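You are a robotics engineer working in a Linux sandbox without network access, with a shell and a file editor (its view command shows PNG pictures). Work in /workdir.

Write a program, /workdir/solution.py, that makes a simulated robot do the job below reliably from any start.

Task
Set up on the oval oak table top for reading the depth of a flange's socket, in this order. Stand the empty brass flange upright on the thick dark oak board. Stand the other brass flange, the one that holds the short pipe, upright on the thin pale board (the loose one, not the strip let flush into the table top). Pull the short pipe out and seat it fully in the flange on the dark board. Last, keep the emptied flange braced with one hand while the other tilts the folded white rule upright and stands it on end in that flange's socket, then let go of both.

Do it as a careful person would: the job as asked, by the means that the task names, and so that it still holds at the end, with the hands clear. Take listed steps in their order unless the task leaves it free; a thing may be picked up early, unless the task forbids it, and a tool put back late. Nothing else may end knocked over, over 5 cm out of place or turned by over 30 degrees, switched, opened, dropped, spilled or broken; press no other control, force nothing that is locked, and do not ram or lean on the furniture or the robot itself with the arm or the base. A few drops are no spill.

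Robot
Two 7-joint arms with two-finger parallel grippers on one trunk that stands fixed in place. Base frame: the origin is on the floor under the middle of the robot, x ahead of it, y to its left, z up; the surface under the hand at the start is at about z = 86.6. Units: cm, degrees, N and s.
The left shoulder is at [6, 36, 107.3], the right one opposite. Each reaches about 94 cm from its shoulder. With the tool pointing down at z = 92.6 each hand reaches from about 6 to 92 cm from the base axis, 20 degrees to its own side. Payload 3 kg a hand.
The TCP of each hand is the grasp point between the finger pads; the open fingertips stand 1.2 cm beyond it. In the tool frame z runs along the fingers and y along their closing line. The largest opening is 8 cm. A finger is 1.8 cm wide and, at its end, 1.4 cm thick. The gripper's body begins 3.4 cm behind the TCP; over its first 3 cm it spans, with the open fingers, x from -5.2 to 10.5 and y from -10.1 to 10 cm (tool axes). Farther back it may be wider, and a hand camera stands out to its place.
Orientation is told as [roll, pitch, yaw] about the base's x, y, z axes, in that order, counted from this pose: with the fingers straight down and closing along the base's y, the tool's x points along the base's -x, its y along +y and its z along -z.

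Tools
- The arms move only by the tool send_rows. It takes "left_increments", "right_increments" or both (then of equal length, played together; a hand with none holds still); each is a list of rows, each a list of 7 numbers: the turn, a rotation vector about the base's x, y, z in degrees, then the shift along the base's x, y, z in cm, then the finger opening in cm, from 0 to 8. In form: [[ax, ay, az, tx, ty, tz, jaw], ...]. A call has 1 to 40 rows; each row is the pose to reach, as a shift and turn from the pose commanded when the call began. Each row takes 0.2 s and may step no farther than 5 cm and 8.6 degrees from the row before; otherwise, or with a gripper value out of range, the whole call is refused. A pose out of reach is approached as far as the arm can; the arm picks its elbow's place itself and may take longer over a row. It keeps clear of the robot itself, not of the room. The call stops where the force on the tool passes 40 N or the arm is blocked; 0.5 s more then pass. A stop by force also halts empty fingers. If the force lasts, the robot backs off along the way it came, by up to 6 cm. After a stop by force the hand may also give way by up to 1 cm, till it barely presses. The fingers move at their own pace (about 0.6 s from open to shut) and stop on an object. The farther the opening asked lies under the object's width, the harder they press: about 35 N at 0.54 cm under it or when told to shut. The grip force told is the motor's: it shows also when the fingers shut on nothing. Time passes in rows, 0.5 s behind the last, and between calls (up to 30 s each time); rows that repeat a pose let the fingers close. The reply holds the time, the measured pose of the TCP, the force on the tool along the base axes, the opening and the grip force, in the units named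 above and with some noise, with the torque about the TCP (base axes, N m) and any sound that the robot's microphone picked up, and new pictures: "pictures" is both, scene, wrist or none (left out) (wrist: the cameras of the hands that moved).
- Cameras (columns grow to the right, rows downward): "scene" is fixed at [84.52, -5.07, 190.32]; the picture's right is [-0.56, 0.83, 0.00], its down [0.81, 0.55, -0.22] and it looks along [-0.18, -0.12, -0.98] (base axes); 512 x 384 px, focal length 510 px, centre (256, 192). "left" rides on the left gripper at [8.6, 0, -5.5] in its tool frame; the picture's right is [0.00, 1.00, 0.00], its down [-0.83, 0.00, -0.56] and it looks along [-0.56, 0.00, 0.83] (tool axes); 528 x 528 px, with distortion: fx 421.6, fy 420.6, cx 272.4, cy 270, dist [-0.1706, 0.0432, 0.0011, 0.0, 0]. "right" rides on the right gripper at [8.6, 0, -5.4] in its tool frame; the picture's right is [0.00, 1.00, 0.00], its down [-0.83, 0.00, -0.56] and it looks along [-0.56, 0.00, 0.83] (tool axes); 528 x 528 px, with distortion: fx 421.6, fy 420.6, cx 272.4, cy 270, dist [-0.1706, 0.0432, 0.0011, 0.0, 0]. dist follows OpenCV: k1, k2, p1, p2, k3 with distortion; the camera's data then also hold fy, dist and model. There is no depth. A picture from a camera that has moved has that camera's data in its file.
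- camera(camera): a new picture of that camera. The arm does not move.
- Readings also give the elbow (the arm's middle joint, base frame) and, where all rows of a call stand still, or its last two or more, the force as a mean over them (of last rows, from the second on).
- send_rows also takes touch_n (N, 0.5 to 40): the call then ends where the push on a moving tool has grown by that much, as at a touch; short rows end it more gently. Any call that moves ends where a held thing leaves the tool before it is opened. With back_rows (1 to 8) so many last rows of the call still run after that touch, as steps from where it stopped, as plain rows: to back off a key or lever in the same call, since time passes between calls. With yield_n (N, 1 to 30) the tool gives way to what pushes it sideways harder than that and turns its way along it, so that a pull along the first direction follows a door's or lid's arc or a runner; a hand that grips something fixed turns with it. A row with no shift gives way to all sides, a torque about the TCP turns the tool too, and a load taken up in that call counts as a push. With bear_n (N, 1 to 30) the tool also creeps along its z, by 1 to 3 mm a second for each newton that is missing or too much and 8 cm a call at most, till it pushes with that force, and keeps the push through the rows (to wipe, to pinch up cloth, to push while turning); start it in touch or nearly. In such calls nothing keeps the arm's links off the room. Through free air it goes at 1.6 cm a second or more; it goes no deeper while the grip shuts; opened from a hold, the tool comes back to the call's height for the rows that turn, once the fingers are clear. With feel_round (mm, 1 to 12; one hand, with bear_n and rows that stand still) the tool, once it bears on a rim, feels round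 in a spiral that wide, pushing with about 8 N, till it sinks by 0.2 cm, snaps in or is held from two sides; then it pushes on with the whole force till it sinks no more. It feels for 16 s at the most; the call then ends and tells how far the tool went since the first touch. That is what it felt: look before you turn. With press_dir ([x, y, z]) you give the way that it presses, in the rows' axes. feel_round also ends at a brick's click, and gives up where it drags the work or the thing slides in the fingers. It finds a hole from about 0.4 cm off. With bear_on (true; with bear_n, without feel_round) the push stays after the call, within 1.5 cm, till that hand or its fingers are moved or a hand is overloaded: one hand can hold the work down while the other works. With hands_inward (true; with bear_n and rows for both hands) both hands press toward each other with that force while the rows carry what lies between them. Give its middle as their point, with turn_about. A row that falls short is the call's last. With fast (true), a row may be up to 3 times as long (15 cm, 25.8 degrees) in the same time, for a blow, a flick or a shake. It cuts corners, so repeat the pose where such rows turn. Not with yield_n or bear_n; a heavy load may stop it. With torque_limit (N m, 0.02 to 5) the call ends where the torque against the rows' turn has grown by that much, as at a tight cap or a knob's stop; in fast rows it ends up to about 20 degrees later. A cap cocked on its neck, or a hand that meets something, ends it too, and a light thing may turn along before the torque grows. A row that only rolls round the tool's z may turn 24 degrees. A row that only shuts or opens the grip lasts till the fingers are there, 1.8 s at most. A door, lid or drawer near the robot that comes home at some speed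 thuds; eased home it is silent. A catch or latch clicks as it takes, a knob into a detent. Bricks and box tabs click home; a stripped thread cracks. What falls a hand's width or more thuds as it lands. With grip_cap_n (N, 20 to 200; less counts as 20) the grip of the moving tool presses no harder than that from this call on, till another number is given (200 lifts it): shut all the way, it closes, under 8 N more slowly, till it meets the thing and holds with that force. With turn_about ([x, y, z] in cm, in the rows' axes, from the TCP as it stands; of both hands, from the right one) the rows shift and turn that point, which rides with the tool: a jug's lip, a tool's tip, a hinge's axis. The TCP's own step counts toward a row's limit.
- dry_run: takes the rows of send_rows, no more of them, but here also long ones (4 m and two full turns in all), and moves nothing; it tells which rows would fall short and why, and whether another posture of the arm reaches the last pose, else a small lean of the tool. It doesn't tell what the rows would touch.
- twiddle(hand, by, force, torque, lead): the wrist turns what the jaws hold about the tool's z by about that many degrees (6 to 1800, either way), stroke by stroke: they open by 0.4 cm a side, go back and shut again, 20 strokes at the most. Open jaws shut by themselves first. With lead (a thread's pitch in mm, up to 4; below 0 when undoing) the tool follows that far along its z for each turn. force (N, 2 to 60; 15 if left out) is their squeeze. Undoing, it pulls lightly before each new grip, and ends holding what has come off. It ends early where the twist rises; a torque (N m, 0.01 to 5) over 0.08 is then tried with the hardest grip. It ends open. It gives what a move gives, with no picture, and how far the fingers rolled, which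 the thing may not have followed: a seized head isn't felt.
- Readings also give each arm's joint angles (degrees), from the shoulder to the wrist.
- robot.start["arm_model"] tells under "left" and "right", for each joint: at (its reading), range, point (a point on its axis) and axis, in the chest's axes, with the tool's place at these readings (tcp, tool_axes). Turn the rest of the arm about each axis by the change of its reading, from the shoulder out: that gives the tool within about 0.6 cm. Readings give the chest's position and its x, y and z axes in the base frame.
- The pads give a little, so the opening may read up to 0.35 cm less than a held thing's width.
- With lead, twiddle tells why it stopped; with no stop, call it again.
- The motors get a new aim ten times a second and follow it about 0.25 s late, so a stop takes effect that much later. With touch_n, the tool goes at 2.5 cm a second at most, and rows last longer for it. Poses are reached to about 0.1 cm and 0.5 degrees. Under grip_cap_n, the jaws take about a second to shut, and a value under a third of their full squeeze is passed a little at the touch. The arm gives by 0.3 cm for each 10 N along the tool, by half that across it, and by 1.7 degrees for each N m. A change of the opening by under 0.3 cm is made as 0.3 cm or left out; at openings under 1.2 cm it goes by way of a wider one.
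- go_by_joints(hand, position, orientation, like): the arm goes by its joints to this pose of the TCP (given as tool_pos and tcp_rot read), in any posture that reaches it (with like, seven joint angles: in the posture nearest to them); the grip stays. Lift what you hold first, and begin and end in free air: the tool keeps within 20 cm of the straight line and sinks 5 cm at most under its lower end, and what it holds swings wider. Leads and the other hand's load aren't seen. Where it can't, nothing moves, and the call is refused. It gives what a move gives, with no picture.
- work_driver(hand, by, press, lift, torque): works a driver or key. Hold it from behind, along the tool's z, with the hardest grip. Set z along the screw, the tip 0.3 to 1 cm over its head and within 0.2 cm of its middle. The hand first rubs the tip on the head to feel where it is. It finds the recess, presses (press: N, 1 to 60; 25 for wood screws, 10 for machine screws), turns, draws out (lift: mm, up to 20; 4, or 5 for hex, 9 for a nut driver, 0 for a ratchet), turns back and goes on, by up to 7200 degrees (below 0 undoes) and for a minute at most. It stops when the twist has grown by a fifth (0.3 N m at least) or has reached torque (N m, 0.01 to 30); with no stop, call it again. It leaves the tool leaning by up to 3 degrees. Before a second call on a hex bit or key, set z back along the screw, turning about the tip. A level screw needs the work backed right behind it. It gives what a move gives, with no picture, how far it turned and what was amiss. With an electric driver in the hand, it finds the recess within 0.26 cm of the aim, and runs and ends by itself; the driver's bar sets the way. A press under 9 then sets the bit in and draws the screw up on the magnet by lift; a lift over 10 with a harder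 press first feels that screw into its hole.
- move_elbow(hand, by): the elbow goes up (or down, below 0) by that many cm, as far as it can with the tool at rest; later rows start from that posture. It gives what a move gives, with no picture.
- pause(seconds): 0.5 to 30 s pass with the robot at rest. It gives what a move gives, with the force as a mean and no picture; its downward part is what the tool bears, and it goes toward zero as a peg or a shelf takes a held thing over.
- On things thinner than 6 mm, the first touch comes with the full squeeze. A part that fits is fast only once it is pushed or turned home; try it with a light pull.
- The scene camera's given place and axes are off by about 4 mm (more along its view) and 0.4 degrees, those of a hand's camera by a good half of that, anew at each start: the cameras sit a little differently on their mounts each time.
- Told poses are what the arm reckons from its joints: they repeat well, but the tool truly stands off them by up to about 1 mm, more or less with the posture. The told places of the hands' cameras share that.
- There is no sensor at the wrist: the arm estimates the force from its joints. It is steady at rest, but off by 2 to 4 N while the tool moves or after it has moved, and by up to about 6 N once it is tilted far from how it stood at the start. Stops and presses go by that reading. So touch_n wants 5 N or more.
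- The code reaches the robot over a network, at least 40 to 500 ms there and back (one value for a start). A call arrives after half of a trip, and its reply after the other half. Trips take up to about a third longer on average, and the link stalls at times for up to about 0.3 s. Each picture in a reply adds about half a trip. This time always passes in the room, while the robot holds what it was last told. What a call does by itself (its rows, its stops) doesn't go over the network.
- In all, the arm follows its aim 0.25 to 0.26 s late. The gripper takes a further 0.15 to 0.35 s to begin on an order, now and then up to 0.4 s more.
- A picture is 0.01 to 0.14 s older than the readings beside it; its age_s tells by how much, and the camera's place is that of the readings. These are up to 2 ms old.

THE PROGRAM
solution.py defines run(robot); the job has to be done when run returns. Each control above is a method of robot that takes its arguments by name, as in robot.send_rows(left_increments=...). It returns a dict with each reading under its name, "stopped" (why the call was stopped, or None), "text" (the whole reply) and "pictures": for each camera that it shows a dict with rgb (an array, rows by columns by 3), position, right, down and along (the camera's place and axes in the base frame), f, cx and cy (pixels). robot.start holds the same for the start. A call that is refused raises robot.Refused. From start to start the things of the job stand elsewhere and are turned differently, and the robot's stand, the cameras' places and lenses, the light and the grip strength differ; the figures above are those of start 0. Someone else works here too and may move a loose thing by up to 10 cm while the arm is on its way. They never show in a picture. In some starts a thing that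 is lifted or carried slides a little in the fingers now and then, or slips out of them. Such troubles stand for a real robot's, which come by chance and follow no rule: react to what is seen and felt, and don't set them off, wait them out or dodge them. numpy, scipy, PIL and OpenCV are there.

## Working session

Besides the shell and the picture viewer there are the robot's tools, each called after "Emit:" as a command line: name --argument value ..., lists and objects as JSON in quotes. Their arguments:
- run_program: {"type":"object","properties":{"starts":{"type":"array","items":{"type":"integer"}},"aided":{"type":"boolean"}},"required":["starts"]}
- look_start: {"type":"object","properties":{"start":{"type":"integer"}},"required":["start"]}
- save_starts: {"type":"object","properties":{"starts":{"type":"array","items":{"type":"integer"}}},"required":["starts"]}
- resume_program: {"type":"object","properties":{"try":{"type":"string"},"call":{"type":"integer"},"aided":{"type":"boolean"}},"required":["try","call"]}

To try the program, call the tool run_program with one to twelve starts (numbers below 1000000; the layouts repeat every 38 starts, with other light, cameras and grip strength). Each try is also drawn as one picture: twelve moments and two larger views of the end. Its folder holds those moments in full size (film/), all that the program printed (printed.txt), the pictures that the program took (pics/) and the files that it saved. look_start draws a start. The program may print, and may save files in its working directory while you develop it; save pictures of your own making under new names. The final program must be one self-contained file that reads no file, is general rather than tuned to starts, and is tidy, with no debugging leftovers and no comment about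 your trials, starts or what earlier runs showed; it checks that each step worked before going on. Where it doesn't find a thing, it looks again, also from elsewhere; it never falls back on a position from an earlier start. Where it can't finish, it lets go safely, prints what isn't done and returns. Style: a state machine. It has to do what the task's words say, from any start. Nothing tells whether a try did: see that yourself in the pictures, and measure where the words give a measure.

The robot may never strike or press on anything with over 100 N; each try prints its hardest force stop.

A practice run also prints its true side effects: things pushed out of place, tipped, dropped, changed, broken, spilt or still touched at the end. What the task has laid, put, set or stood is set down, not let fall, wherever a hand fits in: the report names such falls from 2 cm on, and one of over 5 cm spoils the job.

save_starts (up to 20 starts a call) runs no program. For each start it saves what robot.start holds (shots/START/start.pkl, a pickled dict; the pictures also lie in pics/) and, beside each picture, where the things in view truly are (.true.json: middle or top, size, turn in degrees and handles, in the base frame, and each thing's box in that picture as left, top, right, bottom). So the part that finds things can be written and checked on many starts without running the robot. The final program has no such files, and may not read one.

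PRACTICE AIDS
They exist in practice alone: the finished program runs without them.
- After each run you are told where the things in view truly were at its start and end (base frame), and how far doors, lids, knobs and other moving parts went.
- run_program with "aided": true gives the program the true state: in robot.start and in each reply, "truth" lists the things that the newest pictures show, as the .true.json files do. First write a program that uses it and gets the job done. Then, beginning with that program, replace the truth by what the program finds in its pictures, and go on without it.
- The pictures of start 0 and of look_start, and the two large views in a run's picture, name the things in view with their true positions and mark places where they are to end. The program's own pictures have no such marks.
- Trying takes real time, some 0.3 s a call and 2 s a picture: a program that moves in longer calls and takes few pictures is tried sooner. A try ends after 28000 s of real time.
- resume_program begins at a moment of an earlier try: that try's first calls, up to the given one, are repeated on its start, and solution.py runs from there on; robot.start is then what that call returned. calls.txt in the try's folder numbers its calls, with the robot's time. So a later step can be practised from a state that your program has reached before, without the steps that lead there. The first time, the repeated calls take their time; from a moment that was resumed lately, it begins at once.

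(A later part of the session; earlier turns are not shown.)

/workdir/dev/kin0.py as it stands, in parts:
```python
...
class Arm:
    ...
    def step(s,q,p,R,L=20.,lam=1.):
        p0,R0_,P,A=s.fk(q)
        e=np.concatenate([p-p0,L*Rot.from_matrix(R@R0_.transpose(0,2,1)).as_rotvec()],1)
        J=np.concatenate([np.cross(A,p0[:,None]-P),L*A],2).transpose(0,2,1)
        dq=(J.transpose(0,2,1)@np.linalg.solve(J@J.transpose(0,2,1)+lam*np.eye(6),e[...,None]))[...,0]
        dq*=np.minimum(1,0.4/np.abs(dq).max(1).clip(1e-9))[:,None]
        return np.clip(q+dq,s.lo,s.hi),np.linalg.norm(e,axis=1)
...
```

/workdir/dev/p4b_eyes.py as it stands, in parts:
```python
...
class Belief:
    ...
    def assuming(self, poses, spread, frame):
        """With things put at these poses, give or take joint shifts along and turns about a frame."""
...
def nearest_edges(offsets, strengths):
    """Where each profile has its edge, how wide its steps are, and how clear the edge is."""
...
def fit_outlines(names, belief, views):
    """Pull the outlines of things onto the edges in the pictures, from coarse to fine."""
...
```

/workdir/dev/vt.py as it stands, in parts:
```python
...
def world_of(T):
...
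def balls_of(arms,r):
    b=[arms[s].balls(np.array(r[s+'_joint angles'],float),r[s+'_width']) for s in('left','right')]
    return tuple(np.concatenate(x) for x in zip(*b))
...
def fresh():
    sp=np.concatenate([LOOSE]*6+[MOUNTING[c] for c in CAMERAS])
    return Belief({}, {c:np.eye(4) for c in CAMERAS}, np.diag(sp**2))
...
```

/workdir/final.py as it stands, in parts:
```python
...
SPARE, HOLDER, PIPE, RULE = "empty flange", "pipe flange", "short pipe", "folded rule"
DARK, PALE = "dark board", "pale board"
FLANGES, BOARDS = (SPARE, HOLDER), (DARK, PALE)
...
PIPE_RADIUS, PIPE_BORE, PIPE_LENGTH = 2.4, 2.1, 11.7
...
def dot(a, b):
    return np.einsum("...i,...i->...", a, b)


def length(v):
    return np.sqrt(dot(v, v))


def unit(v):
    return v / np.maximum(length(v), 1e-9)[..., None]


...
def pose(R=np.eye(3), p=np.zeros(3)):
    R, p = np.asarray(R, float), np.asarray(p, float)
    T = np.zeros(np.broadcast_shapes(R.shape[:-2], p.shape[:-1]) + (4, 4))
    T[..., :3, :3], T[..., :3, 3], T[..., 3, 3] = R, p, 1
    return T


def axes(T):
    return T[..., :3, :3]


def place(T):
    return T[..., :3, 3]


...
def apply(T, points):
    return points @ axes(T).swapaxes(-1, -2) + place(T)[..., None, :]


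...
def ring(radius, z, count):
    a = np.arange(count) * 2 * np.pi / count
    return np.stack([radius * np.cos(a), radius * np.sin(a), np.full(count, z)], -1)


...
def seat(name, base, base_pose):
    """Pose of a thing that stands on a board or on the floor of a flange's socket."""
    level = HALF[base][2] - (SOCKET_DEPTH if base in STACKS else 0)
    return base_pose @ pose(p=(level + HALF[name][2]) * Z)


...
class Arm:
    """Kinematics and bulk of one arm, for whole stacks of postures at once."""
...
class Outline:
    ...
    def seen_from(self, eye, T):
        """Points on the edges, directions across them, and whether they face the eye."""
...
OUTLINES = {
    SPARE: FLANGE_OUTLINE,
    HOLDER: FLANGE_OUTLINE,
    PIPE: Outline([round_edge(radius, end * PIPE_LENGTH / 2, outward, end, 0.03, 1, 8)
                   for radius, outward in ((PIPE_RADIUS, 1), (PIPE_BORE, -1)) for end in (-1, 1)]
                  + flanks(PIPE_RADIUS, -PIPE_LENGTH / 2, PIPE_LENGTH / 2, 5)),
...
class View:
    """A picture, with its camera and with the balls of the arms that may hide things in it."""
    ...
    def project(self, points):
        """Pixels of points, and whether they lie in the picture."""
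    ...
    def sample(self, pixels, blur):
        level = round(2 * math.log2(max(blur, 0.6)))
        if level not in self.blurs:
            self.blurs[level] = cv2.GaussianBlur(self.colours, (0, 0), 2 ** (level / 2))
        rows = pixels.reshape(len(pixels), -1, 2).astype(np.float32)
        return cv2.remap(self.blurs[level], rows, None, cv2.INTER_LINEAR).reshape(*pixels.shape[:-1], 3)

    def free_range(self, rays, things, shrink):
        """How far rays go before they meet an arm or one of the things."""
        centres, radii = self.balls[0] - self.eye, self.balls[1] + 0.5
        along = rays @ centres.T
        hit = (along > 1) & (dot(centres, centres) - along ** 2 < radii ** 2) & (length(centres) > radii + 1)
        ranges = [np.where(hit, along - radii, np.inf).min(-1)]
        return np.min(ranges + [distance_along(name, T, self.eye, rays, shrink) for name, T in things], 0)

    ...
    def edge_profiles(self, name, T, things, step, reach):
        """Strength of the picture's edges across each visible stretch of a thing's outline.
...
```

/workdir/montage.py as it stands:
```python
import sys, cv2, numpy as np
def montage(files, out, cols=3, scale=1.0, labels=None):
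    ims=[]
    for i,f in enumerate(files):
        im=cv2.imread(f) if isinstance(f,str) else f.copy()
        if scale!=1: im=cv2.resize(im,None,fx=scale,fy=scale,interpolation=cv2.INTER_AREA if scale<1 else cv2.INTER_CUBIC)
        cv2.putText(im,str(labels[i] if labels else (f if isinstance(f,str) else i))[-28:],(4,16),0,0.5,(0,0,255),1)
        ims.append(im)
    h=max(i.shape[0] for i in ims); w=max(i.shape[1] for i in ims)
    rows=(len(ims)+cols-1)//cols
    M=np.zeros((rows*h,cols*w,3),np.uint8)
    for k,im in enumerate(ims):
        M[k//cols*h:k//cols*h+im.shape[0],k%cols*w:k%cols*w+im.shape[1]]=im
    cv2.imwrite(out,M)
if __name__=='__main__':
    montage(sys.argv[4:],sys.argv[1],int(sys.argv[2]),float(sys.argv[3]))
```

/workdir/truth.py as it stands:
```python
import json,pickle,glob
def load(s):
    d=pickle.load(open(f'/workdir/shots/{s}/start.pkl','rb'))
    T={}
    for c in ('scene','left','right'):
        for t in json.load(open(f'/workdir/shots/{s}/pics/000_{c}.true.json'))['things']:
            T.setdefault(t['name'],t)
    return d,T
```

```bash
# ---------------------------------------------------------------- the job

TRIES_PER_STEP = 7
TRIES_TO_SEAT = 4
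MOVED = 1.2           # a thing that is this far from where it was calls for a new plan

# From where the hands overlook the table: place, heading and tilt of the fingers.
# They wait at the first pair, and use the others to look for what is missing.
LOOKOUTS = [{"left": ((56, 25, 124), -58, 14), "right": ((57, -31, 130), 12, -6)},
            {"left": ((70, 24, 126), -85, 6), "right": ((68, -48, 126), 42, -6)},
            {"left": ((48, 30, 128), -30, 8), "right": ((66, -14, 130), -25, -12)}]


class Job:
    """The state machine. Each state is a method that returns the name of the next state."""

    def __init__(self, robot):
        self.body = Body(robot)
        self.eyes = Eyes()
        self.lookouts = [{side: self.posture_for(side, *spot[side]) for side in SIDES} for spot in LOOKOUTS]
        self.tries = dict.fromkeys(STEPS, 0)
        self.inland = None        # a place well inside the table's edge
        self.zero_end = None      # direction in which the rule's scale begins
        self.name = self.base = self.grips = self.plan = self.brace_plan = None
        self.hand = "right"       # the hand that does the step
        self.planned = {}         # where things were when the plan was made
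        self.load = {}            # what the hand carries: poses in the tool frame
        self.trail = []           # poses that the carried thing has passed
        self.setbacks = 0         # since the thing was picked up

    def run(self):
        state = "survey"
        while state != "end":
            try:
                state = getattr(self, state)()
            except Trouble as trouble:
                print(f"{state}: {trouble}")
                self.setbacks += 1
                state = "report" if self.setbacks > 9 else "recover"

    # ---- seeing

    @property
    def world(self):
        return self.eyes.belief.things

    def look(self, *sides):
        self.eyes.look(self.body.views(sides))

    def look_at_load(self, *sides):
        views = self.body.views(sides)
        self.check_grip()
        tool = self.body.tool(self.hand)
        self.eyes.look(views, self.load_poses(), tool)
        self.load = {name: inverse(tool) @ self.world[name] for name in self.load}

    def changes(self):
        """Things that are lost or no longer where the plan has them."""
        return [name for name, T in self.planned.items() if name not in self.load
                and (name not in self.world or displacement(name, T, self.world[name]) > MOVED)]

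    def is_done(self, name, base):
        if not {name, base} <= set(self.world) - self.eyes.unsettled:
            return False
        goal = seat(name, base, self.world[base])
        T = likest(name, self.world[name], goal)
        x, y, z = np.abs(apply(inverse(goal), foot_of(name, T)[None])[0] + HALF[name][2] * Z)
        if base in FLANGES:
            return math.hypot(x, y) < 1.5 and z < 0.5 and tilt_of(T) < 8
        return x < HALF[base][0] - 4.5 and y < HALF[base][1] - 3.2 and z < 0.5 and tilt_of(T) < 3

    # ---- planning

    def posture_for(self, side, position, heading, tilt):
        arm = self.body.arms[side]
        q, _ = arm.solve(pose(tool_axes(heading, tilt, 0), position)[None])
        return q[np.argmin(arm.strain(q))]

    def room(self, side, other_posture=None):
        """What one arm has to avoid, with the other one where it is or in a given posture."""
        other = other_side(side)
        balls = (self.body.balls(other) if other_posture is None
                 else self.body.arms[other].balls(other_posture, 8.0))
        return Room(self.world.items(), balls)

    def riders(self):
        """What stands in the thing of this step and goes along with it."""
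        return [name for name in (PIPE, RULE) if self.name in FLANGES and name in self.world
                and in_socket(name, self.world[name], self.world[self.name])]

    def goal(self):
        room = self.room(self.hand).without(self.name, *self.riders())
        return find_seat(room, self.name, self.base, self.world[self.base])

    def routes(self, room, T, lift):
        yaws = np.arange(-270, 271, 30.0) if tilt_of(T) > 45 else np.arange(-75, 76, 15.0)
        rise = HEADROOM + SOCKET_DEPTH * (self.base in FLANGES)
        return find_routes(room, self.name, T, self.goal(), rise, lift, yaws, self.inland)

    def plan_carry(self, room):
        """The best way to take the step's thing and bring it to its place, or None."""
        T, arm = self.world[self.name], self.body.arms[self.hand]
        rest = room.without(self.name, *self.riders())
        ends = [T] if self.name in FLANGES else [end for end in (T, T @ UPSIDE_DOWN) if end[2, 2] > -0.5]
        plans = []
        for end in ends:
            socketed = self.name not in FLANGES and any(in_socket(self.name, T, self.world[f]) for f in FLANGES)
            lift = (SOCKET_DEPTH + HEADROOM) * end[:3, 2] if socketed else HEADROOM * Z
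            reaches = find_reaches(arm, rest.plus(self.name, T), self.name, end, self.grips)
            plan = reaches and find_carry(arm, rest, reaches, self.routes(rest, end, lift), self.grips.width)
            if plan:
                zero_up = self.name == RULE and end[:3, 2] @ self.zero_end > 0.5
                plans.append((plan.cost + 6 * zero_up, plan))
        return min(plans, key=lambda pair: pair[0])[1] if plans else None

    def plan_braces(self):
        """Ways for the other hand to hold the flange, from different sides, the best first."""
        side = other_side(self.hand)
        arm, room = self.body.arms[side], self.room(side, self.lookouts[0][self.hand])
        reaches = find_reaches(arm, room, self.base, self.world[self.base], brace_grips())
        headings = np.array([unit((reach.thing @ reach.grip)[:3, 2] * [1, 1, 0]) for reach in reaches])
        chosen = []
        for i in np.argsort([reach.cost - 2 * arm.mirror * way[1] for reach, way in zip(reaches, headings)]):
            if all(headings[i] @ headings[k] < 0.9 for k in chosen):
                chosen.append(i)
        return [reaches[i] for i in chosen[:4]]

    def plan_from_here(self):
        """A new route for what the hand already carries."""
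        T, arm = self.load_poses()[self.name], self.body.arms[self.hand]
        if self.base not in self.world:
            return None
        rest, posture = self.room(self.hand).without(*self.load), self.body.posture(self.hand)
        reach = Reach(T, inverse(self.load[self.name]), posture, posture, 0.0)
        return find_carry(arm, rest, [reach], self.routes(rest, T, 0.1 * Z), self.grips.width)

    # ---- moving

    def travel(self, side, goal):
        start = self.body.posture(side)
        if np.abs(goal - start).max() > 8:
            for posture in find_way(self.body.arms[side], self.room(side), start, goal, 8.0):
                self.body.swing(side, posture)

    def come_near(self, side, reach, jaw):
        """Bring the open hand to where it sees the thing along its fingers."""
        self.travel(side, reach.perch)
        self.body.jaw[side] = jaw
        self.body.go(side, [way_out(reach.thing @ reach.grip)[1]])
        self.look(side)

    def take_hold(self, side, name, reach, width):
        """Reach in, make sure that the thing is still there, and close the fingers on it."""
        def aim():
            if name in self.changes():
                raise Trouble(f"the {name} is not where it was")
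            return likest(name, self.world[name], reach.thing) @ reach.grip

        tool = aim()
        self.body.go(side, [way_out(tool)[1], tool], step=0.6, touch_n=12)
        self.look(side)
        if length(place(aim()) - place(self.body.tool(side))) > 0.25:
            self.body.go(side, [aim()], step=0.4, touch_n=12)
        self.body.set_jaw(side, 0.0)
        if not self.body.holds(side, width):
            raise Trouble(f"the {side} fingers closed to {self.body.width(side):.1f} cm")

    def let_go(self, side, jaw):
        self.body.set_jaw(side, jaw)
        self.body.follow(side, [way_out(self.body.tool(side))[1]], step=1.5)

    def rise(self, side):
        tool = self.body.tool(side)
        if place(tool)[2] < PERCH_Z - 1:
            self.body.follow(side, [shifted(tool, (PERCH_Z - place(tool)[2]) * Z)])

    def load_poses(self):
        tool = self.body.tool(self.hand)
        return {name: tool @ T for name, T in self.load.items()}

    def check_grip(self):
        if not self.body.holds(self.hand, self.grips.width):
            raise Trouble(f"the {self.name} has slipped")

    def move_load(self, keys, **options):
        self.body.go(self.hand, [key @ inverse(self.load[self.name]) for key in keys], **options)
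        self.check_grip()

    def sink(self, depth):
        """Lower the hand till it touches, by this much at most; returns whether it touched."""
        goal = shifted(self.body.tool(self.hand), -depth * Z)
        return bool(self.body.follow(self.hand, [goal], step=0.4, touch_n=7))

    def height_over(self, T):
        return place(self.load_poses()[self.name])[2] - place(T)[2]

    def lower_to(self, T, socket):
        """Lower the load till it stands at T, feeling for a socket if it meets the rim."""
        touched = self.sink(self.height_over(T) + 1.0)
        self.check_grip()
        if socket and touched and self.height_over(T) > 1.5:
            self.body.stand_still([self.hand], 2, bear_n=9, feel_round=5, press_dir=[0, 0, -1])
            self.check_grip()
            if self.height_over(T) < SOCKET_DEPTH - 0.6:
                touched = self.sink(max(self.height_over(T), 0) + 1.0)
        return touched

    def drop_load(self):
        self.eyes.left_hand(self.load_poses())
        self.load, self.trail = {}, []

    # ---- states

    def survey(self):
        """Find all things, with the arms out of the way."""
        for lookout in self.lookouts:
            for side in SIDES:
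                self.travel(side, lookout[side])
            self.look(*SIDES)
            if set(HALF) <= set(self.world) - self.eyes.unsettled:
                break
        else:
            return "finish"
        if self.inland is None:
            self.inland = (place(self.world[SPARE]) + place(self.world[HOLDER])) / 2
        if self.zero_end is None or RULE in self.eyes.handled:
            self.zero_end = self.eyes.zero_end() * self.world[RULE][:3, 2]
        return "choose"

    def choose(self):
        """Take the first step that is not done, and plan it for either hand."""
        open_steps = [step for step in STEPS if not self.is_done(*step)]
        if not open_steps or self.tries[open_steps[0]] >= TRIES_PER_STEP:
            return "finish"
        self.name, self.base = open_steps[0]
        self.tries[open_steps[0]] += 1
        self.planned, self.setbacks = dict(self.world), 0
        if self.name == RULE:
            self.grips = rule_grips(flat=abs(self.world[RULE][2, 1]) > 0.7)
        else:
            self.grips = pipe_grips() if self.name == PIPE else flange_grips(bool(self.riders()))
        for self.hand in ("right", "left"):
            helper = other_side(self.hand)
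            for self.brace_plan in self.plan_braces() if self.name == RULE else [None]:
                posture = self.brace_plan.posture if self.brace_plan else self.lookouts[0][helper]
                self.plan = self.plan_carry(self.room(self.hand, posture))
                if self.plan and self.brace_plan:
                    return "brace"
                if self.plan:
                    self.travel(helper, posture)
                    return "approach"
        raise Trouble(f"no way found to move the {self.name}")

    def brace(self):
        helper = other_side(self.hand)
        self.travel(self.hand, self.lookouts[0][self.hand])
        self.come_near(helper, self.brace_plan, 8.0)
        self.take_hold(helper, self.base, self.brace_plan, 2 * HUB_RADIUS)
        return "approach"

    def approach(self):
        self.come_near(self.hand, self.plan.reach, self.grips.jaw)
        if self.changes():
            raise Trouble(f"the {self.changes()[0]} is not where it was")
        return "grasp"

    def grasp(self):
        self.take_hold(self.hand, self.name, self.plan.reach, self.grips.width)
        tool, T = self.body.tool(self.hand), likest(self.name, self.world[self.name], self.plan.reach.thing)
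        centring = -(place(T) - place(tool)) @ tool[:3, 1] * tool[:3, 1]
        poses = {self.name: T, **{name: self.world[name] for name in self.riders()}}
        self.load = {name: inverse(tool) @ shifted(T, centring) for name, T in poses.items()}
        self.trail = [shifted(T, centring)]
        return "lift"

    def lift(self):
        keys, grip = self.plan.keys, self.load[self.name]
        self.trail.append(shifted(self.trail[0], place(keys[1]) - place(keys[0])))
        self.move_load(self.trail[-1:], step=1.0)
        self.look_at_load(self.hand)
        if length(place(inverse(self.load[self.name])) - place(inverse(grip))) > 1.6 and self.name != RULE:
            return "put_back"
        return "reroute" if self.changes() else "carry"

    def reroute(self):
        self.setbacks += 1
        self.plan, self.planned = self.plan_from_here(), dict(self.world)
        return "carry" if self.plan and self.setbacks < 6 else "put_back"

    def carry(self):
        if self.brace_plan and not self.body.holds(other_side(self.hand), 2 * HUB_RADIUS):
            raise Trouble(f"the {self.base} is not braced")
        self.trail += list(self.plan.keys[2:-1])
        self.move_load(self.plan.keys[2:-1], step=2.0, angle_step=5.0)
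        self.look_at_load(*SIDES)
        return "reroute" if self.changes() else "set_down"

    def set_down(self):
        """Line the load up over its place, and lower it by touch."""
        socket = self.base in FLANGES
        for _ in range(TRIES_TO_SEAT):
            for clearance in (SOCKET_DEPTH + 1.0, SOCKET_DEPTH + 0.6) if socket else (HEADROOM,):
                goal = pose(upright(self.load_poses()[self.name]), self.goal())
                self.move_load([shifted(goal, clearance * Z)], step=1.0)
                if clearance > SOCKET_DEPTH + 0.8:
                    self.look_at_load(*SIDES if self.brace_plan else [self.hand])
                if self.changes():
                    return "reroute"
            touched = self.lower_to(goal, socket)
            if not touched or abs(self.height_over(goal)) > 0.6:
                self.look_at_load(*SIDES)
            if touched and self.height_over(goal) < 0.9:
                return "release"
            self.move_load([shifted(self.load_poses()[self.name], max(clearance + 0.5 - self.height_over(goal), 1) * Z)],
                           step=1.0)
            self.look_at_load(*SIDES)
            if self.changes():
                return "reroute"
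        return "put_back"

    def put_back(self):
        """Take the load back along the way it came, to grasp it anew."""
        here = place(self.load_poses()[self.name])
        passed = 2 + np.argmin([length(place(key) - here) for key in self.trail[1:]])
        self.move_load(self.trail[1:passed][::-1], step=2.0, angle_step=5.0)
        self.lower_to(self.trail[0], socket=self.height_over(self.trail[0]) > SOCKET_DEPTH)
        return "release"

    def release(self):
        self.drop_load()
        self.let_go(self.hand, self.grips.jaw)
        self.look(self.hand)
        self.rise(self.hand)
        helper = other_side(self.hand)
        if self.brace_plan:
            self.let_go(helper, 8.0)
            self.rise(helper)
        all_seen = set(HALF) <= set(self.world) - self.eyes.unsettled
        return "choose" if all_seen and not self.brace_plan else "survey"

    def recover(self):
        """Go on with what is still held well; otherwise free both hands without dropping anything."""
        self.body.call("pause", seconds=1.5)
        if self.load and self.body.holds(self.hand, self.grips.width) and self.setbacks < 8:
            self.look_at_load(*SIDES)
            return "put_back" if self.setbacks > 2 or len(self.trail) < 3 else "reroute"
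        for side in (self.hand, other_side(self.hand)):
            if self.body.holds(side):
                if side == self.hand and self.load:
                    self.sink(place(self.body.tool(side))[2] - TABLE_Z - 1.4)
                self.body.set_jaw(side, min(8.0, self.body.width(side) + 1.6))
            if side == self.hand:
                self.drop_load()
            tool = self.body.tool(side)
            if place(tool)[2] < PERCH_Z - 1:
                self.body.follow(side, way_out(shifted(tool, 1.5 * Z))[:2], step=1.0)
                self.rise(side)
            self.body.set_jaw(side, 8.0)
        self.brace_plan = None
        return "survey"

    def finish(self):
        for side in SIDES:
            self.travel(side, self.lookouts[0][side])
        return "report"

    def report(self):
        open_steps = [step for step in STEPS if not self.is_done(*step)]
        for name, base in open_steps:
            print(f"Not done: the {name} is not seen standing {'in' if base in FLANGES else 'on'} the {base}.")
        if not open_steps:
            print("All four steps are done.")
        return "end"


def run(robot):
    Job(robot).run()
E
cat > dev/tail_dev.py <<'E'


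# ---- development harness
import pickle, time, resource
NAMES={SPARE:'spare flange',HOLDER:'pipe flange',PIPE:'short pipe',DARK:'dark oak sample',PALE:'thin test board',RULE:'folding rule'}
def run(robot):
    job=Job(robot); body=job.body; f=open('trace.txt','w'); log=[]; S={'state':None,'T':{},'prev':{},'t':time.process_time()}
    def P(*a): print(*a,file=f); f.flush()
    for st in 'survey choose brace approach grasp lift reroute carry set_down put_back release recover finish'.split():
        def wrap(st=st,old=getattr(job,st)):
            S['state']=st; P('==',st,job.name,job.hand,'cpu %.0f'%time.process_time())
            try: return old()
            except Trouble as e: P('!! TROUBLE',e); raise
        setattr(job,st,wrap)
    oldcall=body.call
    def call(control,**a):
        st=oldcall(control,**a); r=body.reading; h=a.get('hand') or (job.hand if job.hand+'_increments' in a or control=='pause' else other_side(job.hand))
        S['T']={t['name']:t for t in r.get('truth',[])}
        P('  t%.1f'%r['time'],control,h,len(a.get(h+'_increments',[])),{k:v for k,v in a.items() if k in('touch_n','feel_round')} or '',r[h+'_tool_pos'],'F',r[h+'_wrist_force'],'w',r[h+'_width'],r[h+'_grasp_force'],st[:150] if st else '',r.get('sound',''))
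        if 'feel_round' in a: P(r['text'][:600])
        for n,tn in NAMES.items():
            if tn in S['T']:
                t=S['T'][tn]; c=np.array(t['centre'],float)
                if n in S['prev'] and (length(c-S['prev'][n][0])>0.15 or t['tilt']!=S['prev'][n][1]):
                    P('       truth',n,t['centre'],t['yaw'],t['tilt'],t['foot_top_z'],'in hand',apply(inverse(body.tool(job.hand)),c[None])[0].round(1))
                S['prev'][n]=(c,t['tilt'])
        return st
    body.call=call
    oldlook=job.eyes.look; oldfit=job.eyes.find_again
    def again(name):
        t=time.process_time(); oldfit(name); P('       again',name,'found' if name in job.world else 'LOST','unsettled' if name in job.eyes.unsettled else '','%.1fs'%(time.process_time()-t))
    job.eyes.find_again=again
    def look(views,held=None,tool=None):
        e=job.eyes
        rec=dict(pics={c:dict(p,rgb=cv2.imencode('.png',p['rgb'])[1]) for c,p in body.reading['pictures'].items()},balls=views[0].balls,held=held,tool=tool,truth=S['T'],state=S['state'],name=job.name,
                 before=(dict(e.belief.things),dict(e.belief.mounts),e.belief.covariance.copy(),set(e.handled),set(e.unsettled)))
        oldlook(views,held,tool); rec['after']=dict(job.world); log.append(rec); pickle.dump(rec,open('look%02d.pkl'%(len(log)-1),'wb'))
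        s=''
        for n,T in job.world.items():
            fit=fit_outlines([n],e.belief,views); s+=' | %s %d/%d'%(n.split()[n in(PIPE,RULE)][:5],fit.matched,fit.edges)
            if NAMES[n] in S['T']:
                t=S['T'][NAMES[n]]; d=place(T)-t['centre']-[0,0,0.04]; s+=' e%.2f'%length(d)+(' ***' if length(d)>0.5 else '')
                if n==job.name: s+=' (%.2f %.2f %.2f tilt %.1f/%d)'%(*d,tilt_of(T),t['tilt'])
        P('     look',len(log)-1,[v.camera[0] for v in views],s)
    job.eyes.look=look
    job.run()
    print('cpu %.0f s, %.0f MB, %d looks'%(time.process_time(),resource.getrusage(0).ru_maxrss/1e3,len(log)))
E
cat > build.sh <<'E'
#!/bin/bash
cd /workdir/dev; cat p1_geo.py p2_arm.py p3_plan.py p4_vision.py p4b_eyes.py p5_body.py p6_job.py > ../final.py
if [ "$1" = dev ]; then cat ../final.py tail_dev.py > ../solution.py; else cp ../final.py ../solution.py; fi
python3 -c "import ast;ast.parse(open('/workdir/solution.py').read())"; wc -l ../final.py
E
chmod +x build.sh; ./build.sh dev
cat > dev/t5.py <<'E'
exec(open('/workdir/dev/vt.py').read())
import resource
for s in map(int,sys.argv[1:]):
    d,T=TR.load(s); W=world_of(T); arms={k:Arm(k,d) for k in('left','right')}
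    views=[View(cam,pic,balls_of(arms,d)) for cam,pic in d['pictures'].items()]
    e=Eyes(); t=time.time(); e.look(views); out=''
    for n in W:
        if n not in e.belief.things: out+=' | %s MISSING'%n; continue
        f=fit_outlines([n],e.belief,views); er=displacement(n,W[n],e.belief.things[n])
        out+=' | %s %d/%d e%.2f%s'%(n[:7],f.matched,f.edges,er,' ***' if er>0.8 else '')
    z=e.zero_end()*e.belief.things[RULE][:3,2]@W[RULE][:3,2] if RULE in e.belief.things else 9
    print(s,'%.1fs'%(time.time()-t),out,'zero %.0f'%z,flush=True)
print(resource.getrusage(0).ru_maxrss/1e3)
E
export OMP_NUM_THREADS=1 OPENBLAS_NUM_THREADS=1; (python3 dev/t5.py $(seq 0 19) > /tmp/o1 2>&1 &  python3 dev/t5.py $(seq 20 39) > /tmp/o2 2>&1; wait); cat /tmp/o1 /tmp/o2
```

```text
1649 ../final.py
0 15.6s  | empty f 47/63 e0.06 | pipe fl 42/69 e0.22 | short p 16/36 e0.16 | dark bo 56/60 e0.18 | pale bo 49/53 e0.09 | folded  42/58 e0.16 zero -1
1 14.8s  | empty f 51/75 e0.24 | pipe fl 34/53 e0.03 | short p 21/38 e0.13 | dark bo 50/55 e0.13 | pale bo 57/58 e0.19 | folded  42/52 e0.36 zero -1
2 14.2s  | empty f 34/47 e0.24 | pipe fl 32/46 e0.20 | short p 13/22 e0.15 | dark bo 43/43 e0.24 | pale bo 44/47 e0.23 | folded  33/45 e0.38 zero 0
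3 14.4s  | empty f 47/72 e0.35 | pipe fl 31/43 e0.31 | short p 23/41 e0.41 | dark bo 51/56 e0.27 | pale bo 62/66 e0.40 | folded  45/64 e0.52 zero -1
4 14.0s  | empty f 40/65 e0.35 | pipe fl 41/59 e0.05 | short p 22/44 e0.24 | dark bo 44/48 e0.50 | pale bo 59/62 e0.25 | folded  64/77 e0.33 zero -1
5 9.3s  | empty f 32/53 e0.45 | pipe fl 30/58 e0.41 | short pipe MISSING | dark bo 54/54 e0.33 | pale bo 54/55 e0.38 | folded  31/39 e0.45 zero 0
6 10.5s  | empty f 51/71 e0.17 | pipe fl 42/59 e0.16 | short p 19/36 e0.30 | dark bo 58/60 e0.38 | pale bo 56/57 e0.15 | folded  41/49 e0.19 zero 0
7 9.6s  | empty f 41/60 e0.48 | pipe fl 35/51 e0.68 | short p 24/44 e0.63 | dark bo 46/51 e0.58 | pale bo 48/51 e0.59 | folded  48/66 e0.67 zero -1
8 11.7s  | empty f 51/75 e0.11 | pipe fl 33/50 e0.22 | short p 26/44 e0.30 | dark bo 58/59 e0.28 | pale bo 53/55 e0.12 | folded  38/62 e0.03 zero 0
9 13.7s  | empty f 33/48 e0.34 | pipe fl 30/48 e0.46 | short p 19/36 e0.47 | dark bo 51/52 e0.47 | pale bo 43/47 e0.39 | folded  29/46 e0.27 zero -1
10 14.3s  | empty f 38/63 e0.27 | pipe fl 40/56 e0.23 | short p 15/30 e0.25 | dark bo 60/60 e0.23 | pale bo 40/54 e0.32 | folded  58/66 e0.43 zero 0
11 10.7s  | empty f 62/81 e0.22 | pipe fl 37/51 e0.43 | short p 23/44 e0.39 | dark bo 49/54 e0.46 | pale bo 56/62 e0.24 | folded  40/58 e0.09 zero 0
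12 10.9s  | empty f 38/59 e0.05 | pipe fl 33/50 e0.08 | short p 17/31 e0.10 | dark bo 58/60 e0.20 | pale bo 48/49 e0.13 | folded  41/58 e0.20 zero -1
13 9.9s  | empty f 42/64 e0.38 | pipe fl 38/56 e0.32 | short p 28/47 e0.34 | dark bo 49/52 e0.43 | pale bo 53/59 e0.24 | folded  34/58 e0.32 zero -1
14 12.1s  | empty f 21/50 e18.93 *** | pipe fl 33/57 e19.26 *** | short p 13/23 e19.17 *** | dark bo 46/55 e0.18 | pale bo 39/48 e0.23 | folded  49/66 e0.24 zero -1
15 16.6s  | empty f 54/80 e0.34 | pipe fl 32/54 e0.51 | short p 24/42 e0.57 | dark bo 58/59 e0.31 | pale bo 64/70 e0.24 | folded  53/73 e0.34 zero -1
16 13.4s  | empty f 49/64 e0.06 | pipe fl 31/48 e0.30 | short p 12/27 e0.29 | dark bo 50/54 e0.24 | pale bo 42/51 e0.21 | folded  39/55 e0.19 zero 0
17 9.3s  | empty f 44/64 e0.40 | pipe fl 32/47 e0.38 | short p 16/27 e0.40 | dark bo 50/53 e0.44 | pale bo 51/55 e0.21 | folded  42/58 e0.20 zero -1
18 12.8s  | empty f 36/54 e0.35 | pipe fl 24/38 e0.19 | short p 14/24 e0.28 | dark bo 48/53 e0.46 | pale bo 51/51 e0.25 | folded  49/66 e0.33 zero 0
19 14.9s  | empty f 41/66 e19.40 *** | pipe fl 56/76 e19.12 *** | short p 19/36 e19.04 *** | dark bo 54/60 e0.47 | pale bo 58/60 e0.18 | folded  46/67 e0.34 zero -1
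179.536
20 11.9s  | empty f 29/47 e0.10 | pipe fl 32/44 e0.15 | short p 15/28 e0.14 | dark bo 58/60 e0.35 | pale bo 26/33 e0.16 | folded  37/62 e0.34 zero 0
21 10.8s  | empty f 43/67 e0.33 | pipe fl 33/49 e0.21 | short p 19/35 e0.39 | dark bo 39/47 e0.49 | pale bo 46/47 e0.25 | folded  56/66 e0.39 zero -1
22 9.9s  | empty f 54/78 e0.59 | pipe fl 45/71 e0.67 | short p 21/42 e0.68 | dark bo 55/60 e0.74 | pale bo 62/66 e0.54 | folded  45/69 e0.60 zero 0
23 9.3s  | empty f 47/67 e0.22 | pipe fl 44/62 e0.28 | short p 20/36 e0.29 | dark bo 53/55 e0.18 | pale bo 57/61 e0.21 | folded  49/62 e0.23 zero 0
24 9.6s  | empty f 53/76 e0.28 | pipe fl 38/49 e0.28 | short p 22/44 e0.30 | dark bo 50/54 e0.16 | pale bo 49/55 e0.23 | folded  54/63 e0.14 zero -1
25 9.0s  | empty f 41/56 e0.45 | pipe fl 32/53 e0.52 | short p 14/27 e0.34 | dark bo 48/57 e0.43 | pale bo 39/45 e0.37 | folded  42/62 e0.48 zero 0
26 9.6s  | empty f 46/62 e0.17 | pipe fl 40/53 e0.50 | short p 24/36 e0.60 | dark bo 58/60 e0.25 | pale bo 47/52 e0.32 | folded  47/65 e0.24 zero -1
27 9.9s  | empty f 56/76 e0.42 | pipe fl 34/54 e0.47 | short p 31/44 e0.57 | dark bo 59/60 e0.52 | pale bo 67/70 e0.43 | folded  46/66 e0.38 zero -1
28 9.5s  | empty f 39/60 e0.69 | pipe fl 27/39 e0.69 | short p 17/33 e3.15 *** | dark bo 53/55 e0.79 | pale bo 39/50 e0.52 | folded  52/64 e0.37 zero 0
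29 13.6s  | empty f 29/45 e0.50 | pipe fl 30/49 e0.48 | short p 11/24 e0.50 | dark bo 56/60 e0.32 | pale bo 33/39 e0.45 | folded  31/43 e0.35 zero 1
30 8.3s  | empty f 59/77 e0.03 | pipe fl 32/51 e0.14 | short p 25/44 e0.23 | dark bo 53/53 e0.44 | pale bo 39/42 e0.10 | folded  48/60 e0.12 zero 0
31 13.8s  | empty f 25/41 e0.39 | pipe fl 29/48 e0.42 | short p 15/26 e0.47 | dark bo 54/60 e0.13 | pale bo 40/46 e0.21 | folded  39/56 e0.26 zero -1
32 14.1s  | empty f 35/53 e19.12 *** | pipe fl 41/62 e19.17 *** | short pipe MISSING | dark bo 48/49 e0.41 | pale bo 52/63 e0.24 | folded  49/66 e0.26 zero -1
33 12.8s  | empty f 38/63 e0.10 | pipe fl 30/53 e0.21 | short p 25/44 e0.29 | dark bo 53/57 e0.21 | pale bo 54/57 e0.19 | folded  46/54 e0.18 zero -1
34 14.5s  | empty f 58/80 e0.08 | pipe fl 39/53 e0.17 | short p 23/44 e0.21 | dark bo 51/51 e0.20 | pale bo 49/59 e0.10 | folded  55/73 e0.21 zero -1
35 14.8s  | empty f 30/49 e31.54 *** | pipe fl 32/62 e31.68 *** | short p 11/26 e1.48 *** | dark bo 54/55 e0.50 | pale bo 52/66 e0.18 | folded  50/72 e0.20 zero -1
36 13.2s  | empty f 30/50 e0.18 | pipe fl 26/47 e0.16 | short p 15/22 e0.20 | dark bo 44/49 e0.20 | pale bo 59/60 e0.06 | folded  41/60 e0.12 zero -1
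37 14.5s  | empty f 52/87 e0.36 | pipe fl 45/61 e0.49 | short p 30/47 e0.56 | dark bo 47/51 e0.34 | pale bo 54/70 e0.32 | folded  55/79 e0.31 zero -1
38 14.2s  | empty f 47/72 e0.26 | pipe fl 31/55 e0.47 | short p 11/22 e0.32 | dark bo 54/60 e0.17 | pale bo 55/66 e0.29 | folded  48/68 e0.21 zero -1
39 13.2s  | empty f 48/63 e0.46 | pipe fl 35/64 e0.40 | short pipe MISSING | dark bo 39/39 e0.60 | pale bo 36/47 e0.43 | folded  43/62 e0.54 zero -1
180.604
```

```bash
cd /workdir; cat > /tmp/a.py <<'E'
exec(open('/workdir/dev/vt.py').read())
import collections
fam={SPARE:np.repeat(['pl_bot','pl_top','lip','bore','flank'],[14,14,10,10,8]),PIPE:np.repeat(['out_lo','out_hi','in_lo','in_hi','flank'],[8,8,8,8,20])}
fam[HOLDER]=fam[SPARE]
st=collections.defaultdict(list); mouth=collections.defaultdict(list); crops=[]
for s in range(40):
    d,T=TR.load(s); W=world_of(T); arms={k:Arm(k,d) for k in('left','right')}
    views=[View(cam,pic,balls_of(arms,d)) for cam,pic in d['pictures'].items()]
    b=fresh()
    for n in W: b=b.assuming({n:W[n]},(0.05,0.05,0.03,0.1,0.1,0.5),pose(p=place(W[n])))
    b=fit_outlines([DARK,PALE,RULE,SPARE,HOLDER],b,views).belief
    for v in views:
        v.pose=v.told@b.mounts[v.camera]
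        for n in fam:
            pr=v.edge_profiles(n,b.things[n],b.things.items(),0.035,6)
            if pr is None: continue
            pts,ac,off,stg=pr; m,step,clear=nearest_edges(off,stg)
            P,A,_=OUTLINES[n].seen_from(v.eye,b.things[n]); idx=np.argmin(length(P.mean(1)[None]-pts[:,None])+0.01*length(A.mean(1)[None]-ac[:,None]),1)
            o=OUTLINES[n]; sg=np.sign(dot(ac,((o.a+o.b).mean(1)@axes(b.things[n]).T)[idx]))
            for i,k in enumerate(idx): st[(n==PIPE,fam[n][k],v.camera=='scene')].append((m[i]*sg[i],abs(m[i])<1.2*step[i]+.03,clear[i],stg[i,5:8].max(),stg[i,5:8].max()/stg[i].max()))
        for fl in FLANGES:
            p=apply(seat(PIPE,fl,b.things[fl]),ring(1.3,PIPE_LENGTH/2,8)); px,ins=v.project(p); ins&=np.isinf(v.free_range(unit(p-v.eye),[],0))
            if ins.any(): mouth[fl].append(v.sample(px[ins][None],0.7)[0])
for k in sorted(st):
    a=np.array(st[k]); print(k,len(a),'offset',np.percentile(a[:,0],[15,50,85]),'near %.2f'%a[:,1].mean(),'clear>.3 %.2f'%(a[:,2]>.3).mean(),'str',np.percentile(a[:,3],[15,50]),'rel>.6 %.2f'%(a[:,4]>.6).mean())
for k,m in mouth.items():
    m=np.concatenate(m); print(k,np.percentile(m,[2,10,50,90,98],axis=0).T,[((m[:,0]<a)&(m[:,1]<c)).mean().round(2) for a in(4.6,4.7,4.8) for c in(.5,.6,.7)])
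E
python3 /tmp/a.py
```

```text
(False, np.str_('bore'), False) 613 offset [-0.04  0.03  0.09] near 0.92 clear>.3 1.00 str [0.36 0.58] rel>.6 0.99
(False, np.str_('bore'), True) 675 offset [-0.21 -0.02  0.14] near 0.74 clear>.3 0.98 str [0.14 0.37] rel>.6 0.83
(False, np.str_('flank'), False) 327 offset [-0.07 -0.03  0.02] near 0.99 clear>.3 0.99 str [0.12 0.22] rel>.6 1.00
(False, np.str_('flank'), True) 320 offset [-0.71 -0.09  0.32] near 0.32 clear>.3 0.93 str [0.13 0.21] rel>.6 0.49
(False, np.str_('lip'), False) 232 offset [-0.5  -0.37 -0.06] near 0.30 clear>.3 0.99 str [0.06 0.12] rel>.6 0.26
(False, np.str_('lip'), True) 406 offset [-0.72 -0.56  0.08] near 0.17 clear>.3 0.96 str [0.07 0.13] rel>.6 0.28
(False, np.str_('pl_bot'), False) 665 offset [-0.06 -0.01  0.03] near 0.94 clear>.3 0.88 str [0.16 0.2 ] rel>.6 0.92
(False, np.str_('pl_bot'), True) 371 offset [-0.38 -0.12  0.07] near 0.67 clear>.3 0.98 str [0.13 0.16] rel>.6 0.85
(False, np.str_('pl_top'), False) 370 offset [-0.22 -0.1   0.02] near 0.61 clear>.3 0.98 str [0.1  0.14] rel>.6 0.85
(False, np.str_('pl_top'), True) 682 offset [-0.41 -0.15  0.05] near 0.68 clear>.3 0.98 str [0.13 0.18] rel>.6 0.86
(True, np.str_('flank'), False) 157 offset [-0.07  0.06  0.19] near 0.64 clear>.3 0.99 str [0.17 0.23] rel>.6 0.89
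(True, np.str_('flank'), True) 240 offset [-0.45 -0.13  0.25] near 0.35 clear>.3 0.94 str [0.17 0.26] rel>.6 0.65
(True, np.str_('in_hi'), False) 169 offset [-0.05  0.02  0.1 ] near 0.94 clear>.3 1.00 str [0.63 0.71] rel>.6 1.00
(True, np.str_('in_hi'), True) 320 offset [-0.08  0.02  0.12] near 0.94 clear>.3 0.99 str [0.35 0.47] rel>.6 0.98
(True, np.str_('out_hi'), False) 167 offset [-0.29 -0.2   0.25] near 0.04 clear>.3 1.00 str [0.14 0.33] rel>.6 0.22
(True, np.str_('out_hi'), True) 320 offset [-0.39 -0.29  0.05] near 0.25 clear>.3 0.99 str [0.21 0.34] rel>.6 0.68
empty flange [[ 4.58  4.69  5.12  5.52  5.63]
 [-0.03  0.05  0.47  0.78  1.03]
 [-0.02 -0.    0.14  0.23  0.29]] [np.float64(0.0), np.float64(0.01), np.float64(0.01), np.float64(0.02), np.float64(0.04), np.float64(0.07), np.float64(0.02), np.float64(0.06), np.float64(0.13)]
pipe flange [[ 4.01  4.13  4.42  4.7   4.79]
 [-0.02  0.02  0.4   0.51  0.58]
 [ 0.    0.02  0.12  0.17  0.19]] [np.float64(0.66), np.float64(0.74), np.float64(0.75), np.float64(0.79), np.float64(0.89), np.float64(0.9), np.float64(0.87), np.float64(0.98), np.float64(0.99)]
```

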